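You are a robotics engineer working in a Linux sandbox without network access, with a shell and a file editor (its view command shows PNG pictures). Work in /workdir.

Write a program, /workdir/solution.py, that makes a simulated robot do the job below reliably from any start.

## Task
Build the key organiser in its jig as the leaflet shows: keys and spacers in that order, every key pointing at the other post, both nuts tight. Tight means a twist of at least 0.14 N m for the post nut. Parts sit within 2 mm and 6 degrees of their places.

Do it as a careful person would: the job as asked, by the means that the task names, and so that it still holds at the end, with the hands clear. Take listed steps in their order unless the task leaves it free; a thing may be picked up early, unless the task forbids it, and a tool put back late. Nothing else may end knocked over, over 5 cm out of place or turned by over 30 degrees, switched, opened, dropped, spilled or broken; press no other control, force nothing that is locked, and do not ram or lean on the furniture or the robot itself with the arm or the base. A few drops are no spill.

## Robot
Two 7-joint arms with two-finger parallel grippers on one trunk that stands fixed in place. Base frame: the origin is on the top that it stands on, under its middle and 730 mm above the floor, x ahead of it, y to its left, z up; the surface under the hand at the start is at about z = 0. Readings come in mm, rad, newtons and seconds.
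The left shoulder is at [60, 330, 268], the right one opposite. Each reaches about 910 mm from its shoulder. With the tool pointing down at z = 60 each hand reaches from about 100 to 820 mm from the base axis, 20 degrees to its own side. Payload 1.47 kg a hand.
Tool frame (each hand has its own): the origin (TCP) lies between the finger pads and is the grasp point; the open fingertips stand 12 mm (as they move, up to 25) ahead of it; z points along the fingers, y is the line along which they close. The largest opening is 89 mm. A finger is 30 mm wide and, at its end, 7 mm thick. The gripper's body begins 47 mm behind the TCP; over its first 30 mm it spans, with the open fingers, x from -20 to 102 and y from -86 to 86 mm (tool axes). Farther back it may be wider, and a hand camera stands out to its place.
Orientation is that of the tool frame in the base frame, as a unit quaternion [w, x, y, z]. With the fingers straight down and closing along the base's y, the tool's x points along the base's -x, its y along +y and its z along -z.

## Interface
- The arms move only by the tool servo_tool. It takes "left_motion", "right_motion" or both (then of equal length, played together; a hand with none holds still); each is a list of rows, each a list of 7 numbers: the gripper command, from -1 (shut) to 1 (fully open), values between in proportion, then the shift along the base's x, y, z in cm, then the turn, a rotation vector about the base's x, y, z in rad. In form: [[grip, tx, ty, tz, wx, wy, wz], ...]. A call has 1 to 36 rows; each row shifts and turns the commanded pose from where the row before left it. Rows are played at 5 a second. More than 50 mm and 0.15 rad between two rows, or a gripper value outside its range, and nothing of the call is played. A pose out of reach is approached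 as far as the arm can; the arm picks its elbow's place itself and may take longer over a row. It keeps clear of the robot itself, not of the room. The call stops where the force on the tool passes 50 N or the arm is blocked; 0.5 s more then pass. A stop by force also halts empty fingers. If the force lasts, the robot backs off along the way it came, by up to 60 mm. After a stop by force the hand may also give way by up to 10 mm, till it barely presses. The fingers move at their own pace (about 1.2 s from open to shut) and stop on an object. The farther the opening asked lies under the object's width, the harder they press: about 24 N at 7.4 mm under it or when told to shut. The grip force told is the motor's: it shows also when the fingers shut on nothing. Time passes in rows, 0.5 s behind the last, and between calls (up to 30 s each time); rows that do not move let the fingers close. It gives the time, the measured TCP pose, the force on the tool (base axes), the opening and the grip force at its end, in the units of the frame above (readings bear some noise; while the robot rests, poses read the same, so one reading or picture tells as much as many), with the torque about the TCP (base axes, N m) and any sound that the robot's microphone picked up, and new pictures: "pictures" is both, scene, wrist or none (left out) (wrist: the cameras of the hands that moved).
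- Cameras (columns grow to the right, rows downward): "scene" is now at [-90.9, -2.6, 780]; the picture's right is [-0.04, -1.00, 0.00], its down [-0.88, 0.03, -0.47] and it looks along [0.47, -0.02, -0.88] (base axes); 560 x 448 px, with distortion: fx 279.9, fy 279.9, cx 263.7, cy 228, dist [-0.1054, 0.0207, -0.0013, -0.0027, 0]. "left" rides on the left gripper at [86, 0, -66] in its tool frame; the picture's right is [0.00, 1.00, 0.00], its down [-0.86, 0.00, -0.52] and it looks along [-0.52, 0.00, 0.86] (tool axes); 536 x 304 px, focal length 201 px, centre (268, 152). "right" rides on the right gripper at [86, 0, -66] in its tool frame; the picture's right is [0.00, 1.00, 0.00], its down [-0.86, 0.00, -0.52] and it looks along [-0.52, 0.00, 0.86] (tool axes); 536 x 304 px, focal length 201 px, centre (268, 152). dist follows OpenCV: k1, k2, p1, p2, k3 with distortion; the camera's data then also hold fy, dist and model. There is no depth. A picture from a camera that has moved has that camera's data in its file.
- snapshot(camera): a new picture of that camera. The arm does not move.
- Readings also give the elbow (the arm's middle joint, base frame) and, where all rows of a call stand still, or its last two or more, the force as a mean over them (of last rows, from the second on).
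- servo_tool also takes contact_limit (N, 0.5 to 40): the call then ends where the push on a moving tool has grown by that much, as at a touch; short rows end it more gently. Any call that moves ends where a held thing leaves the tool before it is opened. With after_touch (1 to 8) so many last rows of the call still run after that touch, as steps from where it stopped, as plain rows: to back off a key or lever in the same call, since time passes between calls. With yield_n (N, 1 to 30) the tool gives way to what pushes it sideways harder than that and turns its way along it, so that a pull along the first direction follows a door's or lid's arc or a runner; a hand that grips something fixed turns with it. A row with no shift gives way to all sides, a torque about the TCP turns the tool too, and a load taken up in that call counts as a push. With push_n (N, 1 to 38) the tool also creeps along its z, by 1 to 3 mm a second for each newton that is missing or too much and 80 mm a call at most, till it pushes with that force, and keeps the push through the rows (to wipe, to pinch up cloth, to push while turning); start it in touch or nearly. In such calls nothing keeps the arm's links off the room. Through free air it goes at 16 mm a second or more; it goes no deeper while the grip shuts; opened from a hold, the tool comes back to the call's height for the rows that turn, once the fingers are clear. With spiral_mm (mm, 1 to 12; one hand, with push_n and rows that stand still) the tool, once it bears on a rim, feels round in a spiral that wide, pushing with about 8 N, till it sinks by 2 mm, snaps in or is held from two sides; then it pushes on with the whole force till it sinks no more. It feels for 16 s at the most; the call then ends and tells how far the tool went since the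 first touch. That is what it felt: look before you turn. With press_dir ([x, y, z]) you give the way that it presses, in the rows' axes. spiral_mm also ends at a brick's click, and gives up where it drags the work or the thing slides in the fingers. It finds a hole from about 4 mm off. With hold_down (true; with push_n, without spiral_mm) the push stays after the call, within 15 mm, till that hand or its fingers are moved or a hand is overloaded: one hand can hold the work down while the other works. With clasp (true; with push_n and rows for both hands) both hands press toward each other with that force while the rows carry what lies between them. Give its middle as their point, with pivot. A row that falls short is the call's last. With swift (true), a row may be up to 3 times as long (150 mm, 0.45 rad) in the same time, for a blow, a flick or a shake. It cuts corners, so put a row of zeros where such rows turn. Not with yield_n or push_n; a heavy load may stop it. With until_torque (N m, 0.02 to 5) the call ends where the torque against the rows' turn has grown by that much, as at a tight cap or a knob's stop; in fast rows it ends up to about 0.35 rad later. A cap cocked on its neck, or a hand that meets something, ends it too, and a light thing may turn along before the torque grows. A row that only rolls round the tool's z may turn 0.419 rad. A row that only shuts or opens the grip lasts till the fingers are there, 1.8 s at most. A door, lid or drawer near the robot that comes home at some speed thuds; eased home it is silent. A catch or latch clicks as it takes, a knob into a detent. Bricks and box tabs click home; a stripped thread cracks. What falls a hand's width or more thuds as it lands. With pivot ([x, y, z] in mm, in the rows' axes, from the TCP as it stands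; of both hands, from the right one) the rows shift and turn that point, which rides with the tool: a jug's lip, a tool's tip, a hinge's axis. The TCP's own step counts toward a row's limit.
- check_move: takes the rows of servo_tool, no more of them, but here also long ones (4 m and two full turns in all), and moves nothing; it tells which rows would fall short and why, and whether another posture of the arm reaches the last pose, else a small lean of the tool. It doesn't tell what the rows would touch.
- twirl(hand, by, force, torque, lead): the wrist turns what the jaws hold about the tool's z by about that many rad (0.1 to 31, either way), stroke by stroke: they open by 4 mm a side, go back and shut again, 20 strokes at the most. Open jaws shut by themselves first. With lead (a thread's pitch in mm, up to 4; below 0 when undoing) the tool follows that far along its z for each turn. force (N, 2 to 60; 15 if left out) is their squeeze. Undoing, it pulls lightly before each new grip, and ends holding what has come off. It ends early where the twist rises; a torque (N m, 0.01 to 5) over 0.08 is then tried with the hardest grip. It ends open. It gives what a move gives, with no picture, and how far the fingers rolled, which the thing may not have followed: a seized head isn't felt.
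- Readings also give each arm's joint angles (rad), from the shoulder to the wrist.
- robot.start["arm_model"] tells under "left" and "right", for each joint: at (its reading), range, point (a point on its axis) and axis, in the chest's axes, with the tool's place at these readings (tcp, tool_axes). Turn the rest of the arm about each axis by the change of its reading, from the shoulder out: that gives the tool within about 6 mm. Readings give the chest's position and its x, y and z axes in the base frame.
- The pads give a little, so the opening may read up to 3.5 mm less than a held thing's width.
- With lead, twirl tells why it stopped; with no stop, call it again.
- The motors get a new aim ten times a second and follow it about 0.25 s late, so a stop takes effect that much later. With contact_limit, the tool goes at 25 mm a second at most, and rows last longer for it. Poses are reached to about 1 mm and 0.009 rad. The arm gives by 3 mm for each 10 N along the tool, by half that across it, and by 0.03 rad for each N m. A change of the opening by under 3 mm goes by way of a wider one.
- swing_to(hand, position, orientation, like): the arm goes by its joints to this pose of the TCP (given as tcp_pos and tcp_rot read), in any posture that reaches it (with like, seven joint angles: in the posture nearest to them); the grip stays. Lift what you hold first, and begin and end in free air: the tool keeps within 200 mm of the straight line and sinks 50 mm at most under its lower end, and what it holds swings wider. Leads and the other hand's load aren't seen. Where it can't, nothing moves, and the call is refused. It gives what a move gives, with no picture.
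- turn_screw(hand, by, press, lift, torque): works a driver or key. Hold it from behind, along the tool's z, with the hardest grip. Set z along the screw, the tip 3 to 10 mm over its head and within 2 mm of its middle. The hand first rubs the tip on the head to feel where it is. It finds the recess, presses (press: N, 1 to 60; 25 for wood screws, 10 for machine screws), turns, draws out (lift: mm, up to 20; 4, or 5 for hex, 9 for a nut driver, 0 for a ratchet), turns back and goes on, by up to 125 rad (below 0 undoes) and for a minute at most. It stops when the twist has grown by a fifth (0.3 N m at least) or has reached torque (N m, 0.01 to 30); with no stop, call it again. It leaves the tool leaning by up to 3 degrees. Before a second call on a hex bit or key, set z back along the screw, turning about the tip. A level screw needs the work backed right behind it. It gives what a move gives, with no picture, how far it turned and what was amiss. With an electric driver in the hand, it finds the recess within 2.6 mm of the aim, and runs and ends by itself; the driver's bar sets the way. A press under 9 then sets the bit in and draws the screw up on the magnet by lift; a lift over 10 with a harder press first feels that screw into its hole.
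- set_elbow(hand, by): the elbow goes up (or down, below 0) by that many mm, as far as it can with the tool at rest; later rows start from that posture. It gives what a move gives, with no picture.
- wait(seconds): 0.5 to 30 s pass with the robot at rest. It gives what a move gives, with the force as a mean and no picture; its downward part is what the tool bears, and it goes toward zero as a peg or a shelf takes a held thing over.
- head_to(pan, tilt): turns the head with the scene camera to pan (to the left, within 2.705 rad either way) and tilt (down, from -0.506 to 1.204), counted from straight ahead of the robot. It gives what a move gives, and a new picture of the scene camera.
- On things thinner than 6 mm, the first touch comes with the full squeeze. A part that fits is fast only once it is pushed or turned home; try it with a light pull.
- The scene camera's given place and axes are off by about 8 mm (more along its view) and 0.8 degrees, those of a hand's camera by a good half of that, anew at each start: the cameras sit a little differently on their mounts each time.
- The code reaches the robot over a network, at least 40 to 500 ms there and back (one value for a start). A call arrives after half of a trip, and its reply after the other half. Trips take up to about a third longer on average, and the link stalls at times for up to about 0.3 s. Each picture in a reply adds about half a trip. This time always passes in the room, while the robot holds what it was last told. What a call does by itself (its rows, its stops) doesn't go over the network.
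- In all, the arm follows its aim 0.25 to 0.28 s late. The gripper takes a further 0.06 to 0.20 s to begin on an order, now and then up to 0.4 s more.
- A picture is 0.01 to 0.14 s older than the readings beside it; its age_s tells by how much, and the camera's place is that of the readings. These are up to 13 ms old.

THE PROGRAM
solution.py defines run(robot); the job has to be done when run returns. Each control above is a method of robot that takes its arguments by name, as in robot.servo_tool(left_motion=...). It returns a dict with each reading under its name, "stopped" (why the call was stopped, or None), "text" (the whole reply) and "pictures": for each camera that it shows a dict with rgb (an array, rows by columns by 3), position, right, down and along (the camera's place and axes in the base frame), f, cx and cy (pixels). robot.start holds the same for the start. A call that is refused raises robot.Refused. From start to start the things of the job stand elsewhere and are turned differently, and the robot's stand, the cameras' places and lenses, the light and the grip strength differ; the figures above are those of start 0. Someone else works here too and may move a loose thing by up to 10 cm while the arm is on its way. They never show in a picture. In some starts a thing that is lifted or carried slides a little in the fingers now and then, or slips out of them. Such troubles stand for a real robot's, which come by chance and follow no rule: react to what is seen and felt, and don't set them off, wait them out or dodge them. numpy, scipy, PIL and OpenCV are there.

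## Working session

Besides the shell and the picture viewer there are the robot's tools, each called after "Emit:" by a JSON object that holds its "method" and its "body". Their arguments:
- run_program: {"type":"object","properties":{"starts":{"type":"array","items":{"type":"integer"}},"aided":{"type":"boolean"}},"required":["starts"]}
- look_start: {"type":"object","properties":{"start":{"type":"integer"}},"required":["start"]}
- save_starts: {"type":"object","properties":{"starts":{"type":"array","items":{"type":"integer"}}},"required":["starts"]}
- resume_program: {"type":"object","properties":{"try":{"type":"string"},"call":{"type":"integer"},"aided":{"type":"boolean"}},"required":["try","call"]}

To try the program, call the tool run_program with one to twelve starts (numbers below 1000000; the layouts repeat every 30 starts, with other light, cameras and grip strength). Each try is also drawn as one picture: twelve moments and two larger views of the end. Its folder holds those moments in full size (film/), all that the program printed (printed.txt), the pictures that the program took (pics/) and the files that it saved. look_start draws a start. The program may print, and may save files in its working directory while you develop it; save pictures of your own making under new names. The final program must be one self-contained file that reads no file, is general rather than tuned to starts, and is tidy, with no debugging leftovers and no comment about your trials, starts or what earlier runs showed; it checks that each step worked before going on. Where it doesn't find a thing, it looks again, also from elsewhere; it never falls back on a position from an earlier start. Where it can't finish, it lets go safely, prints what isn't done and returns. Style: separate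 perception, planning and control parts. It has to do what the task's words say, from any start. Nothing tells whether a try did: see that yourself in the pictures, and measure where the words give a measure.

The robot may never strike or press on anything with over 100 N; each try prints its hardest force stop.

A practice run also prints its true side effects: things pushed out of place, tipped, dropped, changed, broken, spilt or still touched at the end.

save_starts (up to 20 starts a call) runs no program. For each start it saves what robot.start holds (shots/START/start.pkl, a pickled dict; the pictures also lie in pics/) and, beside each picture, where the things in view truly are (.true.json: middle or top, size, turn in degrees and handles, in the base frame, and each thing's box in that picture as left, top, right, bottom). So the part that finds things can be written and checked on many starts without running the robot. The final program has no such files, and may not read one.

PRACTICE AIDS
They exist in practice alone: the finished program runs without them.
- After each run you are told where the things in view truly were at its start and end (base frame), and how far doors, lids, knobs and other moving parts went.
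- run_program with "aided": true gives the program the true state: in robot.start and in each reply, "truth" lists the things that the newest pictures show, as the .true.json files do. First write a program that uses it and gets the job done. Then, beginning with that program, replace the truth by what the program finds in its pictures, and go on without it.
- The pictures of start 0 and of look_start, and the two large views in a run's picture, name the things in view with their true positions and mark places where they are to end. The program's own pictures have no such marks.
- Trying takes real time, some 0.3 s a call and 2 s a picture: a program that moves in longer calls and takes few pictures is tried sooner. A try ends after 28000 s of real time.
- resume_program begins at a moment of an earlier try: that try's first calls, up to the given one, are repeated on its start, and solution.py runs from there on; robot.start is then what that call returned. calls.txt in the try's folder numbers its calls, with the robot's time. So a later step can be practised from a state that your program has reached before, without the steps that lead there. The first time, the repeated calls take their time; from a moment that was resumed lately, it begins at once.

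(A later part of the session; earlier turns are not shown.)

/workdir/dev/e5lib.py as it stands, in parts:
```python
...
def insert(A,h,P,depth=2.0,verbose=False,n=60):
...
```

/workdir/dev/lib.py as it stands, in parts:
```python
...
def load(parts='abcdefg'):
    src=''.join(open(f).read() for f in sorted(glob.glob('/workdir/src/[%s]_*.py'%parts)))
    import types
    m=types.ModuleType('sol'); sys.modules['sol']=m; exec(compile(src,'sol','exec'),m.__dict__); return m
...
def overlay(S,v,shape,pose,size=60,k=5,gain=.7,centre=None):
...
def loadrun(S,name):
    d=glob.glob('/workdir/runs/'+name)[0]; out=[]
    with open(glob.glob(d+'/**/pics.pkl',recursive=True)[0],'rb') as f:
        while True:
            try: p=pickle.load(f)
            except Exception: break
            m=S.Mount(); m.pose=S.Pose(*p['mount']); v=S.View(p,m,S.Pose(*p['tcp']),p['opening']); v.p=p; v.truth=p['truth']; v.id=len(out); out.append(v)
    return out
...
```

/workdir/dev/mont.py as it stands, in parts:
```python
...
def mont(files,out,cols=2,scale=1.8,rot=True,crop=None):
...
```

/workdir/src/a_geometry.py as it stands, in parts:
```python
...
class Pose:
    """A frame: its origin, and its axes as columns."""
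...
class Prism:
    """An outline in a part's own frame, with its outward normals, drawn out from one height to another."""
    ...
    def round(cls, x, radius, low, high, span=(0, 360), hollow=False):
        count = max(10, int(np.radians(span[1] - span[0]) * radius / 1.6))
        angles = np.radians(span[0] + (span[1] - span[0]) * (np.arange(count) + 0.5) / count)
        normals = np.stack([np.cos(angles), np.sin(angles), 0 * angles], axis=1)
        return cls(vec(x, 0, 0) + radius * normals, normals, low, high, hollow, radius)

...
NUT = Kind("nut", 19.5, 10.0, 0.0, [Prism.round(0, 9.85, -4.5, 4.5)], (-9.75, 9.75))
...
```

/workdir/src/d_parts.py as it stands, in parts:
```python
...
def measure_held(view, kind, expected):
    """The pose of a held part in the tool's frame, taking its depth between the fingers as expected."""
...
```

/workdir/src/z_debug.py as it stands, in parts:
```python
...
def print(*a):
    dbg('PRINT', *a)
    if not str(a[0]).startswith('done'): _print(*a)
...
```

```bash
cd /workdir && cat src/g_job.py src/z_debug.py dev/lib.py dev/x_short.py dev/mont.py
```

```text
# ======================================================================================
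# The job
# ======================================================================================

# Where to hold a camera when looking for parts, in the mat's frame.
LOOKOUTS = [(-20, 210), (-20, -210), (-130, -190), (50, 240), (50, -260), (-110, 0), (-130, 200), (60, 0),
            (-120, -300), (-190, -80), (0, -400), (0, 400), (-190, 80), (-40, -100), (-40, 100)]
LOOKOUT_HEIGHT = 235.0
KIT = ((KEY, 5), (SPACER, 5), (COVER, 1), (NUT, 2))


@dataclass
class Step:
    """One part of the leaflet: what it is, which post it goes on, and over how many others."""
    kind: Kind
    colour: str
    by_ring: bool
    layer: int

    def __str__(self):
        name = f"{self.colour} key" if self.colour else self.kind.name
        post = "both posts" if self.kind is COVER else "the post by the ring" if self.by_ring else "the far post"
        return f"{name} on {post} (layer {self.layer + 1})"

    @property
    def sides(self):
        return ("left", "right") if self.kind in (KEY, COVER) else ("right", "left")

    def takes(self, part):
        return part.kind is self.kind and self.colour in (None, part.colour)


def leaflet_steps():
    steps = []
    for layer, (colour, by_ring) in enumerate(LEAFLET):
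        steps += [Step(KEY, colour, by_ring, layer), Step(SPACER, None, not by_ring, layer)]
    steps.append(Step(COVER, None, False, len(LEAFLET)))
    return steps + [Step(NUT, None, by_ring, len(LEAFLET) + 1) for by_ring in (True, False)]


class Job:
    def __init__(self, robot):
        self.robot = robot
        self.arms = {side: Arm(robot, side) for side in BASES}
        self.room = None
        self.to_do = leaflet_steps()

    def run(self):
        self.get_ready()
        nuts = [step for step in self.to_do if step.kind is NUT]
        while self.to_do:
            self.do(self.to_do[0])
            print("done:", self.to_do.pop(0))
        self.to_do = nuts[:1]
        self.tighten(self.use("right"), nuts[0])
        self.to_do = []

    def use(self, side):
        """Makes way for one arm, and sees the room as its camera does."""
        for other in self.arms.values():
            if other.side != side:
                other.park()
        arm = self.arms[side]
        self.room.mat, self.room.jig = arm.mat or self.room.mat, arm.jig or self.room.jig
        return arm

    # ---- getting to know the table

    def get_ready(self):
        mat = find_mat([View(self.robot.start["pictures"]["scene"])], range(-24, 25, 3))
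        for arm in self.arms.values():
            arm.park()
        for pan in (0.0, -0.5, 0.5):
            if mat is None:
                mat = find_mat([View(self.robot.head_to(pan=pan, tilt=1.05)["pictures"]["scene"])], range(-90, 90, 3))
        if mat is None:
            raise Failure("the mat was not found")
        self.room = Room(mat)
        for side in self.arms:
            if not any(self.calibrate(self.use(side), extra) for extra in (0, 12, 25)):
                raise Failure(f"the {side} camera did not find the mat's grid and the jig")
        for lookout in LOOKOUTS[:6]:
            self.survey(lookout)
            if all(sum(part.kind is kind for part in self.room.parts) >= count for kind, count in KIT):
                break
        self.room.rests = [part for part in self.room.parts if part.kind is not NUT]

    def calibrate(self, arm, extra_height):
        """Views the mat with the hand turned in many ways; that gives the camera's mount and the jig's place."""
        side, sign, guess = arm.side, WINDING[arm.side], self.room.mat
        arm.mount.pose = Pose()
        eye = guess.place((0, 180 * sign, LOOKOUT_HEIGHT + extra_height))
        first = arm.travel(holding(side, CAMERA_IN_TOOL, eye, outward(side, eye) + 35 * sign, CAMERA_DOWN), look=True)
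        mat = find_mat([first], guess.yaw + np.arange(-4, 5))
        if mat is None:
            return False
        calibration = Calibration(arm.mount, mat)
        calibration.add(first)
        for yaw, pitch in ((0, 0), (45, 31), (90, 0), (135, -12), (180, 0), (225, 28), (270, 0)):
            aim = wound(side, mat.place((0, 0, 85 + extra_height + abs(pitch) / 2)), mat.yaw + sign * yaw, pitch)
            if aim and arm.can_reach(aim):
                calibration.add(arm.move(aim, look=True))
        if not calibration.finish():
            return False
        arm.mat = calibration.mat
        arm.jig = find_jig(calibration.views[1:], arm.mat)
        return arm.jig is not None

    def survey(self, lookout):
        side = "left" if lookout[1] > 0 else "right"
        arm = self.use(side)
        self.look_down(arm, self.room.mat.place((*lookout, LOOKOUT_HEIGHT)), usual_yaws(side, self.room.mat.place((*lookout, 0))))

    def look_down(self, arm, eye, yaws):
        """Looks straight down from a place with the first yaw in reach, and notes the parts there."""
        for yaw in yaws:
            aim = viewpoint(arm.side, self.room, eye, yaw)
            if aim and arm.can_reach(aim):
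                arm.ask_opening(FULLY_OPEN)
                view = arm.travel(aim, look=True)
                self.room.update(view, find_parts(view, self.room))
                return view
        return None

    def locate(self, step, side):
        """Finds a part for the step and measures it closely. Where none is known, it looks all over the table."""
        lookouts = sorted(LOOKOUTS, key=lambda lookout: length(
            (self.room.mat.place((*lookout, 0)) - self.arms[side].pose.origin)[:2]))
        rejected = []
        while len(rejected) < 8:
            known = [part for part in self.room.parts if step.takes(part)
                     and sum(length((part.pose.origin - place)[:2]) < 12 for place in rejected) < 2]
            if known:
                guess = max(known, key=lambda part: part.score)
                part = self.inspect(self.use(side), step, guess)
                if part:
                    return part
                rejected.append(guess.pose.origin)
            elif lookouts:
                self.survey(lookouts.pop(0))
            else:
                break
        raise Failure("no such part was found")

    def inspect(self, arm, step, guess):
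        """Looks at a part from close by and from more than one side."""
        yaws = usual_yaws(arm.side, guess.pose.origin)
        above = self.look_down(arm, guess.pose.origin + 150 * UP,
                               yaws if step.kind is NUT else flat_yaws(arm.side, guess) + yaws)
        near = [part for part in self.room.parts
                if step.takes(part) and length((part.pose.origin - guess.pose.origin)[:2]) < 25]
        if above is None or not near:
            return None
        rough, views, start = max(near, key=lambda part: part.score), [above], arm.aim
        if step.kind is NUT:
            for shift in ((0, 105, 0), (80, 0, 0), (0, -105, 0)):
                aim = viewpoint(arm.side, self.room, guess.pose.origin + 150 * UP + turn("z", start.yaw) @ shift, start.yaw)
                if aim and arm.can_reach(aim):
                    views.append(arm.travel(aim, look=True))
            part = measure_nut(views, rough, self.room)
        else:
            aim = wound(arm.side, at_height(rough.pose.origin, max(rough.pose.origin[2] + 72, 98)), start.yaw)
            if not (aim and arm.can_reach(aim)):
                return None
            part = measure_flat(views + [arm.move(aim, look=True)], rough)
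        return part if part.score > 0.17 else None

    # ---- handling parts

    def do(self, step):
        """Tries a step till it has worked. A try that only readies the part doesn't count as a failure."""
        failures = 0
        for _ in range(16):
            side = step.sides[failures % 3 == 2]
            try:
                if self.attempt(step, side):
                    return
            except Failure as failure:
                failures += 1
                print(f"{step}: {failure}")
                self.let_go(self.arms[side])
                if failures == 7:
                    break
        raise Failure("it did not work in several tries")

    def attempt(self, step, side):
        part = self.locate(step, side)
        arm = self.use(side)
        grasps = (nut_grasps if step.kind is NUT else flat_grasps)(side, self.room, part)
        grasp = next((grasp for grasp in islice(grasps, 150) if arm.can_reach(grasp.aim)), None)
        if grasp is None:
            raise Failure(f"the {side} hand can't get at it")
        held = self.pick(arm, part, grasp)
        if grasp.release_pitch is not None:
            self.set_down(arm, part, held, grasp.release_pitch)
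            return False
        return self.mount(arm, step, part, held)

    def pick(self, arm, part, grasp):
        """Grips a part and lifts it; returns its pose in the tool's frame."""
        arm.ask_opening(grasp.opening)
        above = grasp.aim.raised(16)
        if length((arm.pose.origin - above.position)[:2]) < 8 and abs(arm.aim.yaw - above.yaw) < 20:
            arm.move(replace(above, position=at_height(above.position, arm.pose.origin[2])), above)
        else:
            arm.travel(above)
        arm.settle(above, 1.0)
        if arm.lower(14, 5) and arm.pose.origin[2] > grasp.aim.position[2] + 3:
            raise Failure("the fingers met something on the way down")
        arm.settle(grasp.aim)
        if not arm.shut_on(part.kind):
            arm.open(grasp.opening)
            raise Failure("the fingers did not get it")
        held = arm.pose.inverse() @ part.pose
        self.room.forget(part)
        arm.nudge(3 * UP)
        arm.move(grasp.aim.lifted())
        return Pose(held.origin * (1, 0, 1), held.axes)

    def set_down(self, arm, part, held, pitch):
        """Lays the held part on a free place of the mat."""
        for aim in release_aims(arm.side, self.room, held, part.kind, pitch):
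            if arm.can_reach(aim.raised(1), replace(aim, pitch=-15).raised(12)):
                arm.travel(aim.raised(12))
                arm.lower(14, 3)
                pose = arm.pose @ held
                arm.open(part.kind.width + 14)
                arm.rise()
                self.room.parts.append(replace(part, pose=pose, score=2.0))
                return
        raise Failure("there is no place to set it down")

    def mount(self, arm, step, part, held):
        """Puts the held part on its post, and tells whether it sits there."""
        kind, seat = step.kind, seat_of(self.room, step.kind, step.by_ring, step.layer)
        aim, _ = threading_aim(arm.side, self.room, kind, held, seat)
        if aim is None:
            self.set_down(arm, part, held, 0)
            return False
        seen, score = measure_held(arm.travel(aim.raised(16), look=True), kind, held)
        if abs(seen.origin[0] - held.origin[0]) > 1.6 or score < 0.1:
            print(f"{step}: it has moved in the fingers")
            self.set_down(arm, part, held, 0)
            return False
        held = Pose((0.7 * held.origin + 0.3 * seen.origin) * (1, 0, 1), seen.axes)
        aim, mouth = threading_aim(arm.side, self.room, kind, held, seat)
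        arm.move(aim.raised(5))
        arm.settle(aim.raised(3.5), 0.8)
        if not arm.find_post(aim, mouth, 1.3 if kind is NUT else 2.0):
            arm.move(aim.raised(16))
            self.set_down(arm, part, held, 0)
            raise Failure("its hole did not go over the post")
        if kind is NUT:
            return self.screw_down(arm, step)
        arm.slide_down(seat.origin[2] + held.origin[2])
        arm.open(kind.width + 7)
        view = arm.rise(look=True)
        self.room.stack_height = LAYER * (step.layer + 1)
        height, score = measure_on_post(view, kind, seat)
        if kind is KEY:
            self.align_key(arm, step, Pose.level(seat.origin, seat.yaw) @ Pose(axes=turn("x", 180 * (held.axes[2, 2] > 0))))
        return True

    def align_key(self, arm, step, seat):
        aim = holding(arm.side, CAMERA_IN_TOOL, seat.place((25, -75, 0)) + 125 * UP - 30 * toward(arm.aim.yaw), arm.aim.yaw)
        view = arm.move(aim.lifted(), look=True)
        turned, score = measure_key_turn(view, seat)

    def screw_down(self, arm, step):
        for _ in range(7):
            if arm.twirl(14):
                break
        arm.open(NUT.width + 12)
        view = arm.rise(look=True)
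        self.room.stack_height = LAYER * step.layer + NUT.height
        height, score = measure_on_post(view, NUT, seat_of(self.room, NUT, step.by_ring, step.layer))
        return True

    def tighten(self, arm, step):
        seat = seat_of(self.room, NUT, step.by_ring, step.layer)
        aim = wound(arm.side, seat.origin + (finger_reach(NUT.width) - 2.6) * UP, 90 * WINDING[arm.side])
        arm.ask_opening(NUT.width + 12)
        arm.travel(aim.raised(16))
        arm.lower(14, 5)
        arm.settle(aim)
        arm.twirl(3)
        arm.open(NUT.width + 12)
        arm.rise()

    def let_go(self, arm):
        """Leaves the hand empty and clear of the work, whatever has gone wrong."""
        try:
            if arm.load:
                kind = arm.load
                arm.rise()
                self.set_down(arm, Part(kind, "", Pose()), Pose((0, 0, 22), POINTING_DOWN), 0)
            arm.rise()
        except Failure as failure:
            print(failure)


def run(robot):
    job = Job(robot)
    try:
        job.run()
    except (Failure, robot.Refused) as failure:
        print("stopped:", failure)
        print("not done:", "; ".join(map(str, job.to_do)))
    for arm in job.arms.values():
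        job.let_go(arm)
        arm.park()


# ---- development only
import pickle, time, traceback
_LOG = open('log.txt', 'w'); _PICS = []; _ROBOT = [None]; _T = [0]
np.set_printoptions(suppress=True, precision=2, linewidth=200)
def dbg(*a):
    _LOG.write('[%6.1f] ' % _T[0] + ' '.join(str(np.round(x, 2)) if isinstance(x, (float, np.floating, np.ndarray)) else str(x) for x in a) + '\n'); _LOG.flush()
_print = print
def print(*a):
    dbg('PRINT', *a)
    if not str(a[0]).startswith('done'): _print(*a)
_read0 = Arm._read
def _read(self, reply):
    _read0(self, reply); _T[0] = reply.get('time', 0)
    if reply.get('stopped') and 'touch' not in reply['stopped'] and 'contact' not in reply['stopped']: dbg('  STOP', self.side, reply['stopped'][:150], self.pose.origin, self.force)
    for l in reply['text'].split('\n'):
        if 'out of reach' in l or l.startswith('sound'): dbg('  TEXT', l[:200])
Arm._read = _read
_view0 = Arm._view
def _view(self):
    v = _view0(self); v.id = len(_PICS); v.truth = self.reply.get('truth') or []
    d = dict(self.reply['pictures'][self.side]); d.update(side=self.side, tcp=(self.pose.origin, self.pose.axes), opening=self.opening, truth=v.truth, mount=(self.mount.pose.origin, self.mount.pose.axes), t=_T[0], q=self.joints, load=self.load and self.load.name,
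        mat=self.mat and (self.mat.origin, self.mat.axes), jig=self.jig and (self.jig.origin, self.jig.axes))
    _PICS.append(d)
    with open('pics.pkl', 'ab') as f: pickle.dump(d, f)
    return v
Arm._view = _view
def _near(v, p, r=25):
    return [(t['name'][:12], t['centre'], t.get('yaw'), t.get('tilt')) for t in sorted(v.truth, key=lambda t: length(np.array(t.get('centre', [0, 0, 0])) - p))[:2] if 'centre' in t and length(np.array(t['centre']) - p) < r]
def _wrap(name, report, cls=None):
    f = getattr(cls, name) if cls else globals()[name]
    def g(*a, **k):
        t = _T[0]; r = f(*a, **k)
        try: dbg(name, *report(r, *a), '(%.0fs)' % (_T[0] - t))
        except Exception as e: dbg(name, 'dbg error', repr(e))
        return r
    setattr(cls, name, g) if cls else globals().__setitem__(name, g)
_wrap('finish', lambda r, s: (r, s.scatter, s.numbers[:6], s.mat.origin, s.mat.yaw, [len(x[0]) for x in s.sightings]), Calibration)
_wrap('find_jig', lambda r, v, m: (r.origin, r.yaw))
_wrap('find_parts', lambda r, v, room: ('#%d' % v.id, '; '.join(f"{p.name} {np.round(p.pose.origin[:2]).astype(int)} {p.score:.2f}" for p in r)))
_wrap('measure_flat', lambda r, v, p: ('#%d' % v[0].id, r.name, r.pose.origin, r.pose.yaw, 'up', r.pose.axes[2, 2], 'score', r.score, _near(v[-1], r.pose.origin, 15)))
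_wrap('measure_nut', lambda r, v, p, room: ('#%d+%d' % (v[0].id, len(v)), r.pose.origin, r.pose.axes[:, 2], 'score', r.score, r.doubtful, hole_darkness(v, r.pose, room), hole_darkness(v, r.pose @ Pose(axes=turn('x', 180)), room), _near(v[-1], r.pose.origin, 15)))
_wrap('measure_held', lambda r, v, k, e: ('#%d' % v.id, k.name, 'expected', e.origin, e.yaw, 'seen', r[0].origin, r[0].yaw, 'score', r[1], 'w', v.opening, 'tool', v.tool.origin, [(n, v.tool.local(c).round(1).tolist(), y, t) for n, c, y, t in _near(v, v.tool.place(e.origin), 18)[:1]]))
_wrap('measure_on_post', lambda r, v, k, s: ('#%d' % v.id, k.name, 'height', r[0], 'score', r[1], colour_name(v, s.shifted(k.height / 2 * UP)), [(t['name'][:9], t['centre'], t['yaw'], t['tilt']) for t in v.truth if 'centre' in t and length((np.array(t['centre']) - s.origin)[:2]) < 75 and t['centre'][2] > 30 and ('key' in t['name'] and 'organiser' not in t['name'] or abs(t['centre'][2] - s.origin[2]) < 2.5)]))
_wrap('measure_key_turn', lambda r, v, s: ('#%d' % v.id, r[0], 'score', r[1]))
_wrap('find_post', lambda r, a, aim, m, d: (r, a.pose.place(m) - aim.pose.place(m), a.force), Arm)
_wrap('slide_down', lambda r, a, z: (r, a.force), Arm)
_wrap('shut_on', lambda r, a, k: (r, a.opening, a.pose.origin, round(a.aim.yaw), round(a.aim.pitch), a.force), Arm)
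_wrap('twirl', lambda r, a, b: (r, a.pose.origin, round(a.aim.yaw), a.reply.get('fingers rolled'), a.reply.get('strokes'), a.opening), Arm)
_wrap('set_down', lambda r, j, a, p, h, pitch: (pitch, h.origin, a.pose.origin, round(a.aim.yaw)), Job)
_wrap('park', lambda r, a: (a.side, a.joints), Arm) if False else None
_run0 = run
def run(robot):
    t = time.time()
    try: _run0(robot)
    except Exception:
        dbg(traceback.format_exc()); _print(traceback.format_exc()[-600:])
    dbg('END real', time.time() - t)
import glob,pickle,sys
import numpy as np
np.set_printoptions(suppress=True,precision=2,linewidth=200)
def load(parts='abcdefg'):
    src=''.join(open(f).read() for f in sorted(glob.glob('/workdir/src/[%s]_*.py'%parts)))
    import types
    m=types.ModuleType('sol'); sys.modules['sol']=m; exec(compile(src,'sol','exec'),m.__dict__); return m
def calib(S,P,side,tags=('survey','cal','jig')):
    mt=S.Mount(); Q=[p for p in P if p['side']==side]
    V=[S.View(p,mt,S.Pose(*p['tcp']),p.get('opening',89)) for p in Q]
    for v,p in zip(V,Q): v.tag=p.get('tag'); v.truth=p.get('truth')
    W=[v for v in V if v.tag in tags]
    C=S.Calibration(mt,S.find_mat(W[:1],[0]))
    for v in W: C.add(v)
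    C.finish(); return C,V
def overlay(S,v,shape,pose,size=60,k=5,gain=.7,centre=None):
    import cv2
    c=v.project(pose.origin if centre is None else centre); c=np.round(c)
    im=cv2.getRectSubPix(v.rgb,(size,size),(float(c[0])-.5,float(c[1])-.5)); o=c-size/2
    im=(255*(im.clip(0,255)/255)**gain).astype(np.uint8)[...,::-1]; im=cv2.resize(im,None,fx=k,fy=k,interpolation=cv2.INTER_CUBIC)
    if shape is not None:
      for u in v.project(S.visible_edges(shape,pose,v.pose.origin)[0]):
        cv2.circle(im,tuple(int(round(a)) for a in (u-o+.5)*k-.5),1,(0,255,255),-1)
    return im[::-1,::-1].copy()
def loadrun(S,name):
    d=glob.glob('/workdir/runs/'+name)[0]; out=[]
    with open(glob.glob(d+'/**/pics.pkl',recursive=True)[0],'rb') as f:
        while True:
            try: p=pickle.load(f)
            except Exception: break
            m=S.Mount(); m.pose=S.Pose(*p['mount']); v=S.View(p,m,S.Pose(*p['tcp']),p['opening']); v.p=p; v.truth=p['truth']; v.id=len(out); out.append(v)
    return out
def roomof(S,v):
    r=S.Room(S.Pose(*v.p['mat'])); r.jig=S.Pose(*v.p['jig']); return r

_steps0 = leaflet_steps
def leaflet_steps():
    s = _steps0(); return s[:NFLAT] + s[-2:]
NFLAT = 2
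_mount0 = Job.mount
_DONE = []
def _mount(self, arm, step, part, held):
    if step.kind is not NUT: return _mount0(self, arm, step, part, held)
    aim, _ = threading_aim(arm.side, self.room, NUT, held, seat_of(self.room, NUT, step.by_ring, step.layer))
    measure_held(arm.travel(aim.raised(16), look=True), NUT, held)
    p = self.room.mat.place((100, 40 * len(_DONE), 0)); _DONE.append(p)
    arm.travel(wound(arm.side, p + 40 * UP, -90)); arm.lower(15, 3); arm.open(32); arm.rise()
    return True
Job.mount = _mount
_takes0 = Step.takes
Step.takes = lambda s, part: _takes0(s, part) and all(length((part.pose.origin - p)[:2]) > 20 for p in _DONE)
Job.tighten = lambda *a: None
import sys,cv2,numpy as np
def mont(files,out,cols=2,scale=1.8,rot=True,crop=None):
    ims=[]
    for f in files:
        im=cv2.imread(f) if isinstance(f,str) else f
        if crop: im=im[crop[1]:crop[3],crop[0]:crop[2]]
        if rot: im=im[::-1,::-1]
        im=cv2.resize(im,None,fx=scale,fy=scale,interpolation=cv2.INTER_CUBIC)
        if isinstance(f,str): cv2.putText(im,f.split('/')[-1][:-4],(3,14),0,0.5,(0,255,255),1)
        ims.append(im)
    H=max(i.shape[0] for i in ims); W=max(i.shape[1] for i in ims)
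    ims=[cv2.copyMakeBorder(i,0,H-i.shape[0],0,W-i.shape[1],0) for i in ims]
    while len(ims)%cols: ims.append(np.zeros_like(ims[0]))
    cv2.imwrite(out,np.vstack([np.hstack(ims[i:i+cols]) for i in range(0,len(ims),cols)]))
if __name__=='__main__':
    mont(sys.argv[4:],sys.argv[1],int(sys.argv[2]),float(sys.argv[3]))
```

```bash
cd /workdir && cut -c1-260 runs/012_start26/log.txt | grep -v "find_parts\|as much as was asked" | head -70; sed -n 1,400p runs/012_start26/calls.txt | awk 'NR>=60 && NR<=100' | cut -c1-200
```

```text
[  37.3] finish True 0.16 [ -2.09  -2.25 -11.56   0.12  -0.01  -0.29] [ 349.83 -130.17   14.51] 0.04 [209, 157, 161, 95, 110, 158, 170, 101] (0s)
[  37.3] find_jig [ 344.81 -104.42   68.71] 90.12 (0s)
[  71.9] finish True 0.12 [-0.01 -0.74 -3.74  0.04  0.1  -0.07] [ 350.22 -104.68   15.66] 0.01 [246, 161, 182, 122, 111, 165, 198, 103] (0s)
[  71.9] find_jig [ 345.41 -103.96   69.86] 89.98 (0s)
[ 104.7] measure_flat #20 red key [409.57 192.57  24.  ] -90.78 up 1.0 score 0.75 [('house key', [410.0, 178.0, 25.0], -90.0, 0)] (0s)
[ 113.5] shut_on True 24.5 [409.4 192.3  46.4] 89 0 [ 0.1  0.7 -0.6] (1s)
[ 117.8] measure_held #22 key expected [-0.43 -0.   22.4 ] -0.11 seen [-0.14  0.43 22.4 ] -0.76 score 0.55 w 24.5 tool [341.8 -78.6 110.5] [('house key', [14.3, -0.1, 21.6], -88.0, 0)] (0s)
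[ 129.5] find_post True [ 0.52 -0.54 -2.99] [ 1.6  0.2 -0.1] (10s)
[ 132.1] slide_down 1.59 [ 0.7 -0.1  1.6] (3s)
[ 135.0] measure_on_post #23 key height -1.5 score 0.43 red [('house key', [346.0, -90.0, 41.0], -89.0, 0)] (0s)
[ 136.4] measure_key_turn #24 1.0 score 1.08 (0s)
[ 136.4] PRINT done: red key on the far post (layer 1)
[ 139.5] PRINT spacer on the post by the ring (layer 1): the left hand did not arrive (out of reach)
[ 145.2] measure_flat #25 spacer [ 410.36 -348.89   25.94] 0.0 up 1.0 score 0.4 [('key spacer', [410.0, -349.0, 25.0], -90.0, 0)] (0s)
[ 156.3] shut_on True 22.9 [ 409.5 -349.3   48.5] -90 0 [-0.1  0.2  0.1] (1s)
[ 160.2] measure_held #27 spacer expected [ 0.28  0.   22.57] 90.0 seen [ 0.43  0.02 22.57] 90.0 score 0.53 w 22.9 tool [ 343.4 -136.9  110.3] [('key spacer', [1.0, -0.4, 23.3], -90.0, 1)] (0s)
[ 171.2] find_post True [ 0.1   0.15 -2.42] [ 0.2  0.2 -0.8] (10s)
[ 174.1] slide_down 1.38 [-0.6 -0.6  0. ] (3s)
[ 176.9] measure_on_post #28 spacer height 0.5 score 0.61 black [('house key', [346.0, -90.0, 41.0], -89.0, 0), ('key space', [345.0, -136.0, 41.0], -90.0, 0)] (0s)
[ 176.9] PRINT done: spacer on the post by the ring (layer 1)
[ 184.6] measure_nut #29+3 [ 252.8  -397.57   20.7 ] [0. 0. 1.] score 0.57 False -0.35 None [('post nut', [252.0, -397.0, 20.0], -11.0, 0)] (0s)
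[ 194.1] shut_on True 19.6 [ 252.5 -397.7   43. ] -90 0 [ 0.7 -0.5  0.3] (1s)
[ 198.4] measure_held #32 nut expected [ 0.09  0.   22.3 ] 89.92 seen [ 1.75  0.27 22.3 ] 89.92 score 0.18 w 19.6 tool [ 346.  -138.4  113. ] [('post nut', [0.4, 0.1, 23.0], -11.0, 0)] (0s)
[ 204.4] PRINT done: nut on the post by the ring (layer 7)
[ 212.2] measure_nut #33+3 [ 213.84 -294.52   20.7 ] [0. 0. 1.] score 0.5 False -0.39 None [('post nut', [213.0, -294.0, 20.0], 12.0, 0)] (0s)
[ 238.4] shut_on True 19.5 [ 214.2 -289.2   44.2] -90 -12 [0.2 0.3 0. ] (1s)
[ 247.2] set_down -12 [-0.28 -0.   24.09] [236.4  17.3 115.3] -17 (7s)
[ 256.9] measure_nut #36+4 [239.4   15.81  20.7 ] [0. 0. 1.] score 0.54 False -0.25 None [('post nut', [239.0, 16.0, 20.0], 86.0, 0)] (0s)
[ 267.1] shut_on True 19.4 [239.2  16.2  43.3] -90 0 [ 0.3  1.  -0.7] (1s)
[ 271.0] measure_held #40 nut expected [-0.26  0.   22.6 ] 90.0 seen [ 1.53  0.02 22.6 ] 90.0 score 0.16 w 19.4 tool [347.9 -72.6 112.9] [('post nut', [-0.4, 0.0, 22.9], 87.0, 0)] (0s)
[ 276.8] PRINT done: nut on the far post (layer 7)
[ 283.1] END real 342.44
60 114.3 s servo_tool
61 115.2 s servo_tool
62 117.8 s servo_tool
63 118.7 s servo_tool
64 119.5 s servo_tool
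65 120.2 s servo_tool
66 121.0 s servo_tool
67 121.8 s servo_tool
68 122.5 s servo_tool
69 123.3 s servo_tool
70 124.1 s servo_tool
71 124.9 s servo_tool
72 125.7 s servo_tool
73 126.4 s servo_tool
74 127.2 s servo_tool
75 128.0 s servo_tool
76 128.8 s servo_tool
77 129.5 s servo_tool
78 132.1 s servo_tool
79 133.6 s servo_tool
80 135.0 s servo_tool
81 136.4 s servo_tool
82 139.5 s servo_tool
83 140.3 s servo_tool
84 140.4 s check_move
85 142.6 s servo_tool
86 143.2 s check_move
87 145.2 s servo_tool
88 145.4 s check_move
89 146.9 s servo_tool
90 148.5 s servo_tool
91 149.2 s servo_tool
92 150.2 s servo_tool
93 151.0 s servo_tool
94 151.8 s servo_tool
95 152.6 s servo_tool
96 153.3 s servo_tool
97 154.1 s servo_tool
98 154.9 s servo_tool
99 156.3 s servo_tool
100 157.1 s servo_tool
```

```bash
cd /workdir && cut -c1-260 runs/012_start25/log.txt | grep -v "find_parts\|as much as was asked" | head -60; echo; cut -c1-260 runs/012_start2/log.txt | grep -v "find_parts\|as much as was asked" | tail -50
```

```text
[  33.6] finish True 0.14 [ 0.81  0.41 -2.3  -0.02 -0.37 -0.3 ] [349.95 -53.74  14.3 ] 0.15 [241, 161, 180, 115, 109, 178, 181, 116] (0s)
[  33.6] find_jig [345.2  -53.26  68.5 ] 90.09 (0s)
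[  70.7] finish True 0.15 [-1.35  1.55 -0.06  0.1   0.08  0.36] [349.57 -54.18  15.69] 0.06 [254, 167, 168, 112, 115, 165, 176, 106] (0s)
[  70.7] find_jig [344.86 -53.65  69.89] 90.01 (0s)
[ 121.5] measure_flat #22 red key [410.15 243.51  24.65] -90.24 up 1.0 score 0.76 [] (0s)
[ 130.7] shut_on True 25.0 [409.9 243.9  47.1] 90 0 [0.  0.3 0.5] (2s)
[ 135.2] measure_held #24 key expected [ 0.32 -0.   22.45] 0.08 seen [ 1.32  0.12 22.45] 0.56 score 0.51 w 25.0 tool [345.7 -23.5 108.7] [('house key', [15.6, -0.1, 22.7], -90.0, 0)] (0s)
[ 145.6] find_post True [-0.05  0.34 -2.13] [0.1 0.  0.2] (8s)
[ 148.5] slide_down 1.85 [-0.1  0.2  1.1] (3s)
[ 151.2] measure_on_post #25 key height -0.5 score 0.4 red [('house key', [346.0, -40.0, 41.0], -89.0, 0)] (0s)
[ 152.8] measure_key_turn #26 0.5 score 1.1 (0s)
[ 152.8] PRINT done: red key on the far post (layer 1)
[ 161.4] measure_flat #27 spacer [ 409.45 -243.81   26.25] 0.0 up 1.0 score 0.37 [('key spacer', [410.0, -244.0, 25.0], -90.0, 0)] (0s)
[ 169.7] shut_on True 22.9 [ 410.3 -244.1   48.6] -90 0 [-0.5 -0.5 -1.1] (1s)
[ 173.7] measure_held #29 spacer expected [ 0.32 -0.   22.35] 90.0 seen [ 0.83 -0.04 22.35] 90.0 score 0.49 w 22.9 tool [345.1 -85.9 110.9] [('key spacer', [0.9, -0.1, 23.9], -90.0, 0)] (0s)
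[ 184.8] find_post True [-0.84 -0.08 -3.14] [-0.4 -0.6 -0.3] (9s)
[ 187.8] slide_down 1.16 [ 0.1 -0.1  0.3] (3s)
[ 190.8] measure_on_post #30 spacer height 0.0 score 0.6 black [('house key', [345.0, -40.0, 41.0], -89.0, 0), ('key space', [344.0, -86.0, 41.0], -90.0, 0)] (0s)
[ 190.8] PRINT done: spacer on the post by the ring (layer 1)
[ 198.7] measure_nut #31+3 [ 235.84 -250.32   20.7 ] [0. 0. 1.] score 0.52 False -0.42 None [('post nut', [236.0, -250.0, 20.0], -66.0, 0)] (0s)
[ 213.5] shut_on True 20.2 [ 235.6 -250.9   43.9] -90 0 [ 0.3 -0.4  0.9] (1s)
[ 217.4] measure_held #34 nut expected [ 0.61  0.   23.2 ] 90.0 seen [ 2.45 -0.12 23.2 ] 90.0 score 0.21 w 19.5 tool [346.  -87.1 114.7] [('post nut', [1.0, 0.0, 23.7], -65.0, 0)] (0s)
[ 223.5] PRINT done: nut on the post by the ring (layer 7)
[ 226.1]   STOP right stopped in row 10 (right hand): the arm was blocked (arm near the robot's body); the commanded pose is now the measured one [ 217.7 -290.   112. ] [-0.5  0.2 -0.5]
[ 226.1] PRINT nut on the far post (layer 7): the right hand did not arrive (stopped in row 10 (right hand): the arm was blocked (arm near the robot's body); the commanded pose is now the measured one)
[ 235.7] measure_nut #35+3 [ 166.58 -292.23    5.7 ] [ 0. -0. -1.] score 0.64 False None 1.34 [('post nut', [167.0, -292.0, 5.0], 67.0, 180)] (0s)
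[ 255.9] shut_on True 19.1 [ 178.6 -292.2   27.5] 0 60 [ 1.3 -0.1 -1. ] (2s)
[ 265.7] set_down -20 [-12.87  -0.    21.31] [221.1  51.5 113.8] -16 (8s)
[ 275.9] measure_nut #38+4 [237.85  50.8   25.45] [ 0.95 -0.32 -0.  ] score 0.31 False -0.16 None [('post nut', [240.0, 50.0, 25.0], 72.0, 90)] (0s)
[ 294.2] shut_on True 20.2 [250.9  46.5  44.3] -199 -12 [-0.4  0.4 -0.1] (1s)
[ 307.7] set_down 64 [-9.49  0.   21.31] [253.5  49.3 113.6] 15 (12s)
[ 318.0] measure_nut #42+4 [238.89  46.31  20.7 ] [0. 0. 1.] score 0.53 False -0.28 None [('post nut', [239.0, 47.0, 20.0], -75.0, 0)] (0s)
[ 326.9] shut_on True 19.9 [238.4  46.3  44.3] -90 0 [-0.2  0.3  0.6] (2s)
[ 330.4] measure_held #46 nut expected [ 0.01  0.   23.6 ] 89.84 seen [-5.95 -0.17 23.6 ] 89.84 score 0.2 w 19.9 tool [344.7 -22.1 114.2] [('post nut', [0.1, 0.2, 24.2], -75.0, 0)] (0s)
[ 336.6] PRINT done: nut on the far post (layer 7)
[ 341.9] END real 382.2

[  32.2] find_jig [345.39  46.24  68.63] 89.99 (0s)
[  69.0] finish True 0.15 [-1.61 -5.7   1.02  0.12 -0.27 -0.33] [349.26  45.95  15.89] 0.09 [209, 151, 185, 117, 116, 159, 190, 110] (0s)
[  69.0] find_jig [344.65  46.42  70.09] 90.07 (0s)
[ 103.3] measure_flat #19 red key [410.32 343.12  24.29] -90.22 up 1.0 score 0.78 [] (0s)
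[ 111.1] shut_on True 24.9 [410.6 342.8  46.1] 90 0 [0.  0.2 0. ] (2s)
[ 116.0] measure_held #21 key expected [-0.29  0.   21.81] 0.06 seen [ 0.57 -0.25 21.81] 0.43 score 0.49 w 24.9 tool [344.4  74.1 108.2] [('house key', [15.2, -0.6, 21.2], -90.0, 0)] (0s)
[ 133.8] find_post True [ 0.1   0.36 -2.33] [ 0.6 -0.7  0.1] (16s)
[ 146.4] slide_down 2.56 [0.  0.8 1. ] (13s)
[ 149.5] measure_on_post #22 key height -1.0 score 0.42 red [('house key', [346.0, 60.0, 41.0], -90.0, 0)] (0s)
[ 151.1] measure_key_turn #23 1.0 score 1.06 (0s)
[ 151.1] PRINT done: red key on the far post (layer 1)
[ 159.7] measure_flat #24 spacer [ 409.08 -143.96   25.72] 0.0 up 1.0 score 0.36 [('key spacer', [410.0, -144.0, 25.0], -90.0, 0)] (0s)
[ 170.6] shut_on True 22.8 [ 409.3 -143.6   47.6] -90 0 [ 0.3 -0.1 -0.9] (2s)
[ 174.8] measure_held #26 spacer expected [-0.43 -0.   21.88] 89.84 seen [ 0.12 -0.14 21.88] 89.84 score 0.43 w 22.8 tool [344.5  13.4 110.1] [('key spacer', [-0.5, 0.4, 23.1], -90.0, 1)] (0s)
[ 187.3] find_post True [-0.59  0.22 -2.97] [ 0.   0.4 -0.3] (10s)
[ 190.0] slide_down 1.13 [-1.6 -1.2  4.4] (3s)
[ 192.6] measure_on_post #27 spacer height -1.0 score 0.61 black [('house key', [345.0, 60.0, 41.0], -90.0, 0), ('key space', [345.0, 15.0, 41.0], -90.0, 0)] (0s)
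[ 192.6] PRINT done: spacer on the post by the ring (layer 1)
[ 202.2] measure_nut #28+3 [ 159.99 -153.21    5.9 ] [0. 0. 1.] score 0.32 False -0.28 None [('post nut', [160.0, -153.0, 5.0], -165.0, 0)] (0s)
[ 210.2]   TEXT right hand out of reach, approached as far as the arm can: row 1 (row 1: the arm would meet the robot's body; short by 10.0 mm and 0.0 rad)
[ 211.1]   TEXT right hand out of reach, approached as far as the arm can: row 1 (row 1: the arm would meet the robot's body; short by 10.0 mm and 0.0 rad)
[ 212.0]   TEXT right hand out of reach, approached as far as the arm can: row 1 (row 1: the arm would meet the robot's body; short by 10.0 mm and 0.0 rad)
[ 212.9]   TEXT right hand out of reach, approached as far as the arm can: row 1 (row 1: the arm would meet the robot's body; short by 10.0 mm and 0.0 rad)
[ 213.8]   TEXT right hand out of reach, approached as far as the arm can: row 1 (row 1: the arm would meet the robot's body; short by 10.0 mm and 0.0 rad)
[ 214.6]   TEXT right hand out of reach, approached as far as the arm can: row 1 (row 1: the arm would meet the robot's body; short by 10.0 mm and 0.0 rad)
[ 215.5]   TEXT right hand out of reach, approached as far as the arm can: row 1 (row 1: the arm would meet the robot's body; short by 10.0 mm and 0.0 rad)
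[ 216.4]   TEXT right hand out of reach, approached as far as the arm can: row 1 (row 1: the arm would meet the robot's body; short by 10.0 mm and 0.0 rad)
[ 217.9] shut_on False 0.2 [ 160.8 -153.5   45.2] -90 0 [ 0.3 -0.5  0.5] (2s)
[ 219.4] PRINT nut on the post by the ring (layer 7): the fingers did not get it
[ 230.1] measure_nut #31+3 [ 160.04 -153.23    5.9 ] [0. 0. 1.] score 0.34 False -0.25 None [('post nut', [160.0, -153.0, 5.0], -165.0, 0)] (0s)
[ 241.4] shut_on True 19.3 [ 160.  -153.2   28.6] -90 0 [-0.1 -0.4 -0.8] (2s)
[ 245.9] measure_held #34 nut expected [-0.15  0.   22.7 ] 90.0 seen [ 1.92 -0.08 22.7 ] 90.0 score 0.2 w 19.3 tool [343.9  14.5 113.7] [('post nut', [0.5, 0.1, 22.7], -162.0, 0)] (0s)
[ 252.3] PRINT done: nut on the post by the ring (layer 7)
[ 261.4] measure_nut #35+3 [ 194.98 -223.73   10.65] [1.   0.04 0.  ] score 0.22 True None None [('post nut', [194.0, -224.0, 10.0], 90.0, 90)] (0s)
[ 261.4] PRINT nut on the far post (layer 7): the right hand can't get at it
[ 273.1] measure_nut #38+3 [ 194.95 -223.78   10.65] [1.   0.03 0.  ] score 0.24 True None None [('post nut', [194.0, -224.0, 10.0], 90.0, 90)] (0s)
[ 273.1] PRINT nut on the far post (layer 7): the right hand can't get at it
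[ 294.7] measure_nut #41+4 [ 195.68 -228.99    9.15] [0.99 0.14 0.  ] score 0.23 True None None [('post nut', [194.0, -224.0, 10.0], 90.0, 90)] (0s)
[ 294.7] PRINT nut on the far post (layer 7): the left hand can't get at it
[ 311.9] measure_nut #45+3 [ 194.63 -223.91   10.65] [1.   0.02 0.  ] score 0.24 True None None [('post nut', [194.0, -224.0, 10.0], 90.0, 90)] (0s)
[ 327.2] shut_on True 19.9 [ 186.7 -223.8   33.7] -179 -12 [-0.8 -0.3 -0.3] (1s)
[ 339.1] set_down -12 [12.61  0.   20.86] [267.1 -57.6 114. ] -26 (10s)
[ 349.8] measure_nut #48+4 [258.4  -54.76  25.65] [ 0.83 -0.55 -0.  ] score 0.32 False -0.17 None [('post nut', [260.0, -55.0, 25.0], -116.0, 90)] (0s)
[ 364.4] shut_on True 20.1 [269.3 -62.   44.6] -214 -12 [0.9 0.4 0.7] (2s)
[ 377.7] set_down 64 [-8.76  0.   21.3 ] [252.6 -59.3 114.3] -23 (11s)
[ 387.9] measure_nut #52+4 [238.22 -53.48  20.9 ] [0. 0. 1.] score 0.54 False -0.24 None [('post nut', [239.0, -53.0, 20.0], 68.0, 0)] (0s)
[ 397.7] shut_on True 20.1 [238.4 -53.1  43.8] -90 0 [-1.3 -0.7  0.7] (2s)
[ 401.5] measure_held #56 nut expected [-0.44 -0.   22.9 ] 90.0 seen [ 0.08 -0.33 22.9 ] 90.0 score 0.31 w 20.1 tool [344.4  78.2 114.4] [('post nut', [-0.2, -0.4, 23.4], 68.0, 0)] (0s)
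[ 407.9] PRINT done: nut on the far post (layer 7)
[ 415.5] END real 451.37
```

```bash
cd /workdir && cat > dev/t_held.py <<'E'
import sys; sys.path.insert(0,'dev')
from lib import *; from mont import mont
S=load(); ims=[]
for run,ids in (('012_start2',(34,56)),('012_start25',(34,46)),('012_start26',(32,40))):
    V=loadrun(S,run)
    for i in ids:
        v=V[i]; t=min((t for t in v.truth if 'nut' in t['name']),key=lambda t:np.linalg.norm(np.array(t['centre'])-v.tool.origin))
        pose=S.Pose(t['centre'])
        ims.append(overlay(S,v,None,pose,64,6)); ims.append(overlay(S,v,S.NUT.shape,pose,64,6))
mont(ims,'/tmp/m.png',4,1,rot=False)
E
python dev/t_held.py
```

```text
(no output)
```

View /tmp/m.png

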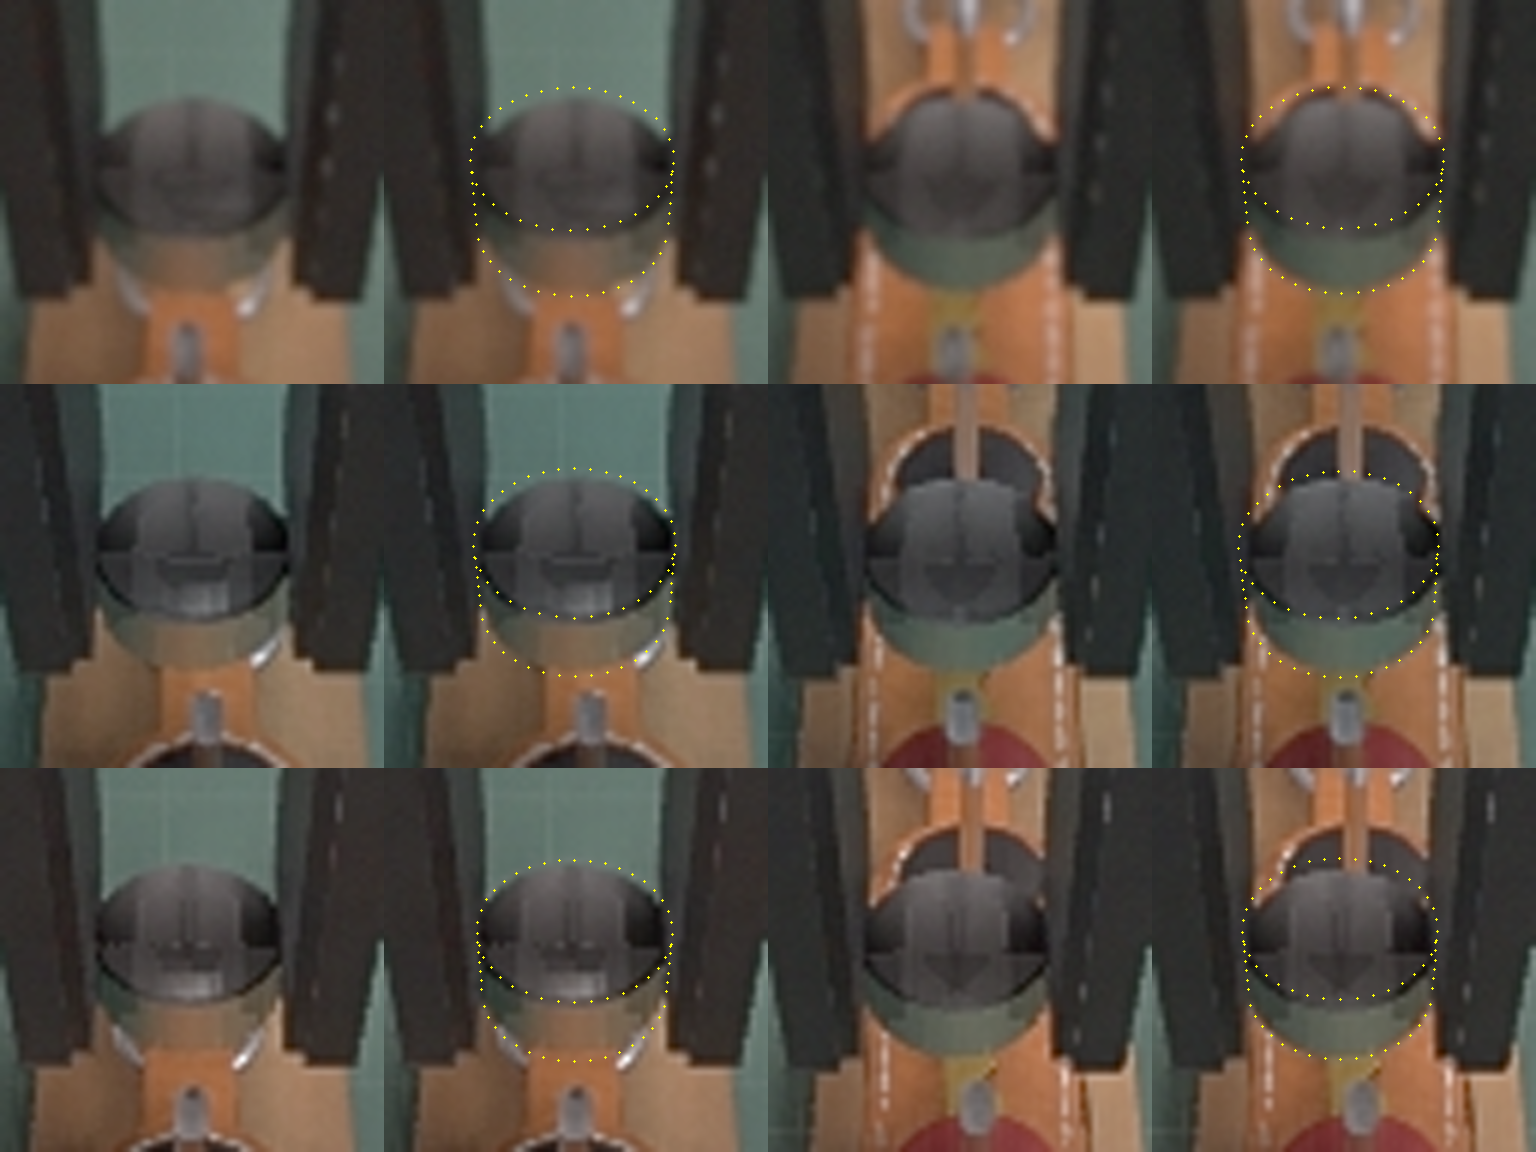

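```bash
cd /workdir && cat > dev/t_held.py <<'E'
import sys; sys.path.insert(0,'dev')
from lib import *; from mont import mont
from dataclasses import replace
S=load(); ims=[]; D=[]
exp={('012_start2',34):(-.15,22.7),('012_start2',56):(-.44,22.9),('012_start25',34):(.61,23.2),('012_start25',46):(.01,23.6),('012_start26',32):(.09,22.3),('012_start26',40):(-.26,22.6)}
for (run,i),(x,z) in exp.items():
    v=loadrun(S,run)[i]; D.append((v,S.Pose((x,0,z),S.POINTING_DOWN)))
for r in (8.6,8.9,9.2,9.5,9.8):
  for h in (2.5,3.2,4):
    k=replace(S.NUT,shape=[S.Prism.round(0,r,h,h)])
    R=[S.measure_held(v,k,e) for v,e in D]
    print(r,h,np.array([a.origin[0]-e.origin[0] for (a,s),(v,e) in zip(R,D)]),np.array([s for a,s in R]))
E
python dev/t_held.py
```

```text
8.6 2.5 [-1.49  7.96  6.77  6.66 -1.73  6.9 ] [0.27 0.39 0.22 0.39 0.17 0.32]
8.6 3.2 [-0.64  8.58  7.31  7.22 -0.93  7.48] [0.27 0.39 0.22 0.36 0.14 0.32]
8.6 4 [ 0.42  9.26  7.93  7.85 -0.04  8.12] [0.29 0.38 0.22 0.37 0.14 0.31]
8.9 2.5 [-1.03  7.53  0.93  6.38 -0.98  6.57] [0.29 0.37 0.18 0.38 0.21 0.26]
8.9 3.2 [-0.19  8.16  1.52  6.91  1.36  7.15] [0.3  0.37 0.19 0.33 0.14 0.25]
8.9 4 [0.75 8.85 1.94 7.52 2.   7.81] [0.3  0.33 0.23 0.33 0.18 0.25]
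9.2 2.5 [ 0.14  7.23  0.42  5.99  0.2  -7.44] [0.26 0.34 0.27 0.34 0.22 0.27]
9.2 3.2 [ 0.77  7.86  0.97  6.53  0.66 -6.68] [0.27 0.3  0.29 0.29 0.25 0.27]
9.2 4 [1.62 8.57 1.55 7.16 1.34 7.45] [0.28 0.3  0.29 0.29 0.27 0.23]
9.5 2.5 [ 0.01  6.92  0.12  5.7  -0.2   5.89] [0.29 0.32 0.34 0.27 0.31 0.26]
9.5 3.2 [0.76 0.97 0.75 6.25 0.48 6.5 ] [0.29 0.28 0.35 0.27 0.3  0.26]
9.5 4 [1.62 2.15 1.49 6.89 1.26 7.15] [0.3  0.28 0.33 0.26 0.31 0.26]
9.8 2.5 [-0.03  6.58  0.06  5.43 -0.27  5.57] [0.29 0.26 0.34 0.28 0.3  0.23]
9.8 3.2 [0.72 7.21 0.71 5.96 0.43 6.13] [0.29 0.26 0.31 0.24 0.29 0.23]
9.8 4 [1.58 7.9  1.45 6.58 1.2  6.78] [0.29 0.25 0.31 0.24 0.29 0.23]
```

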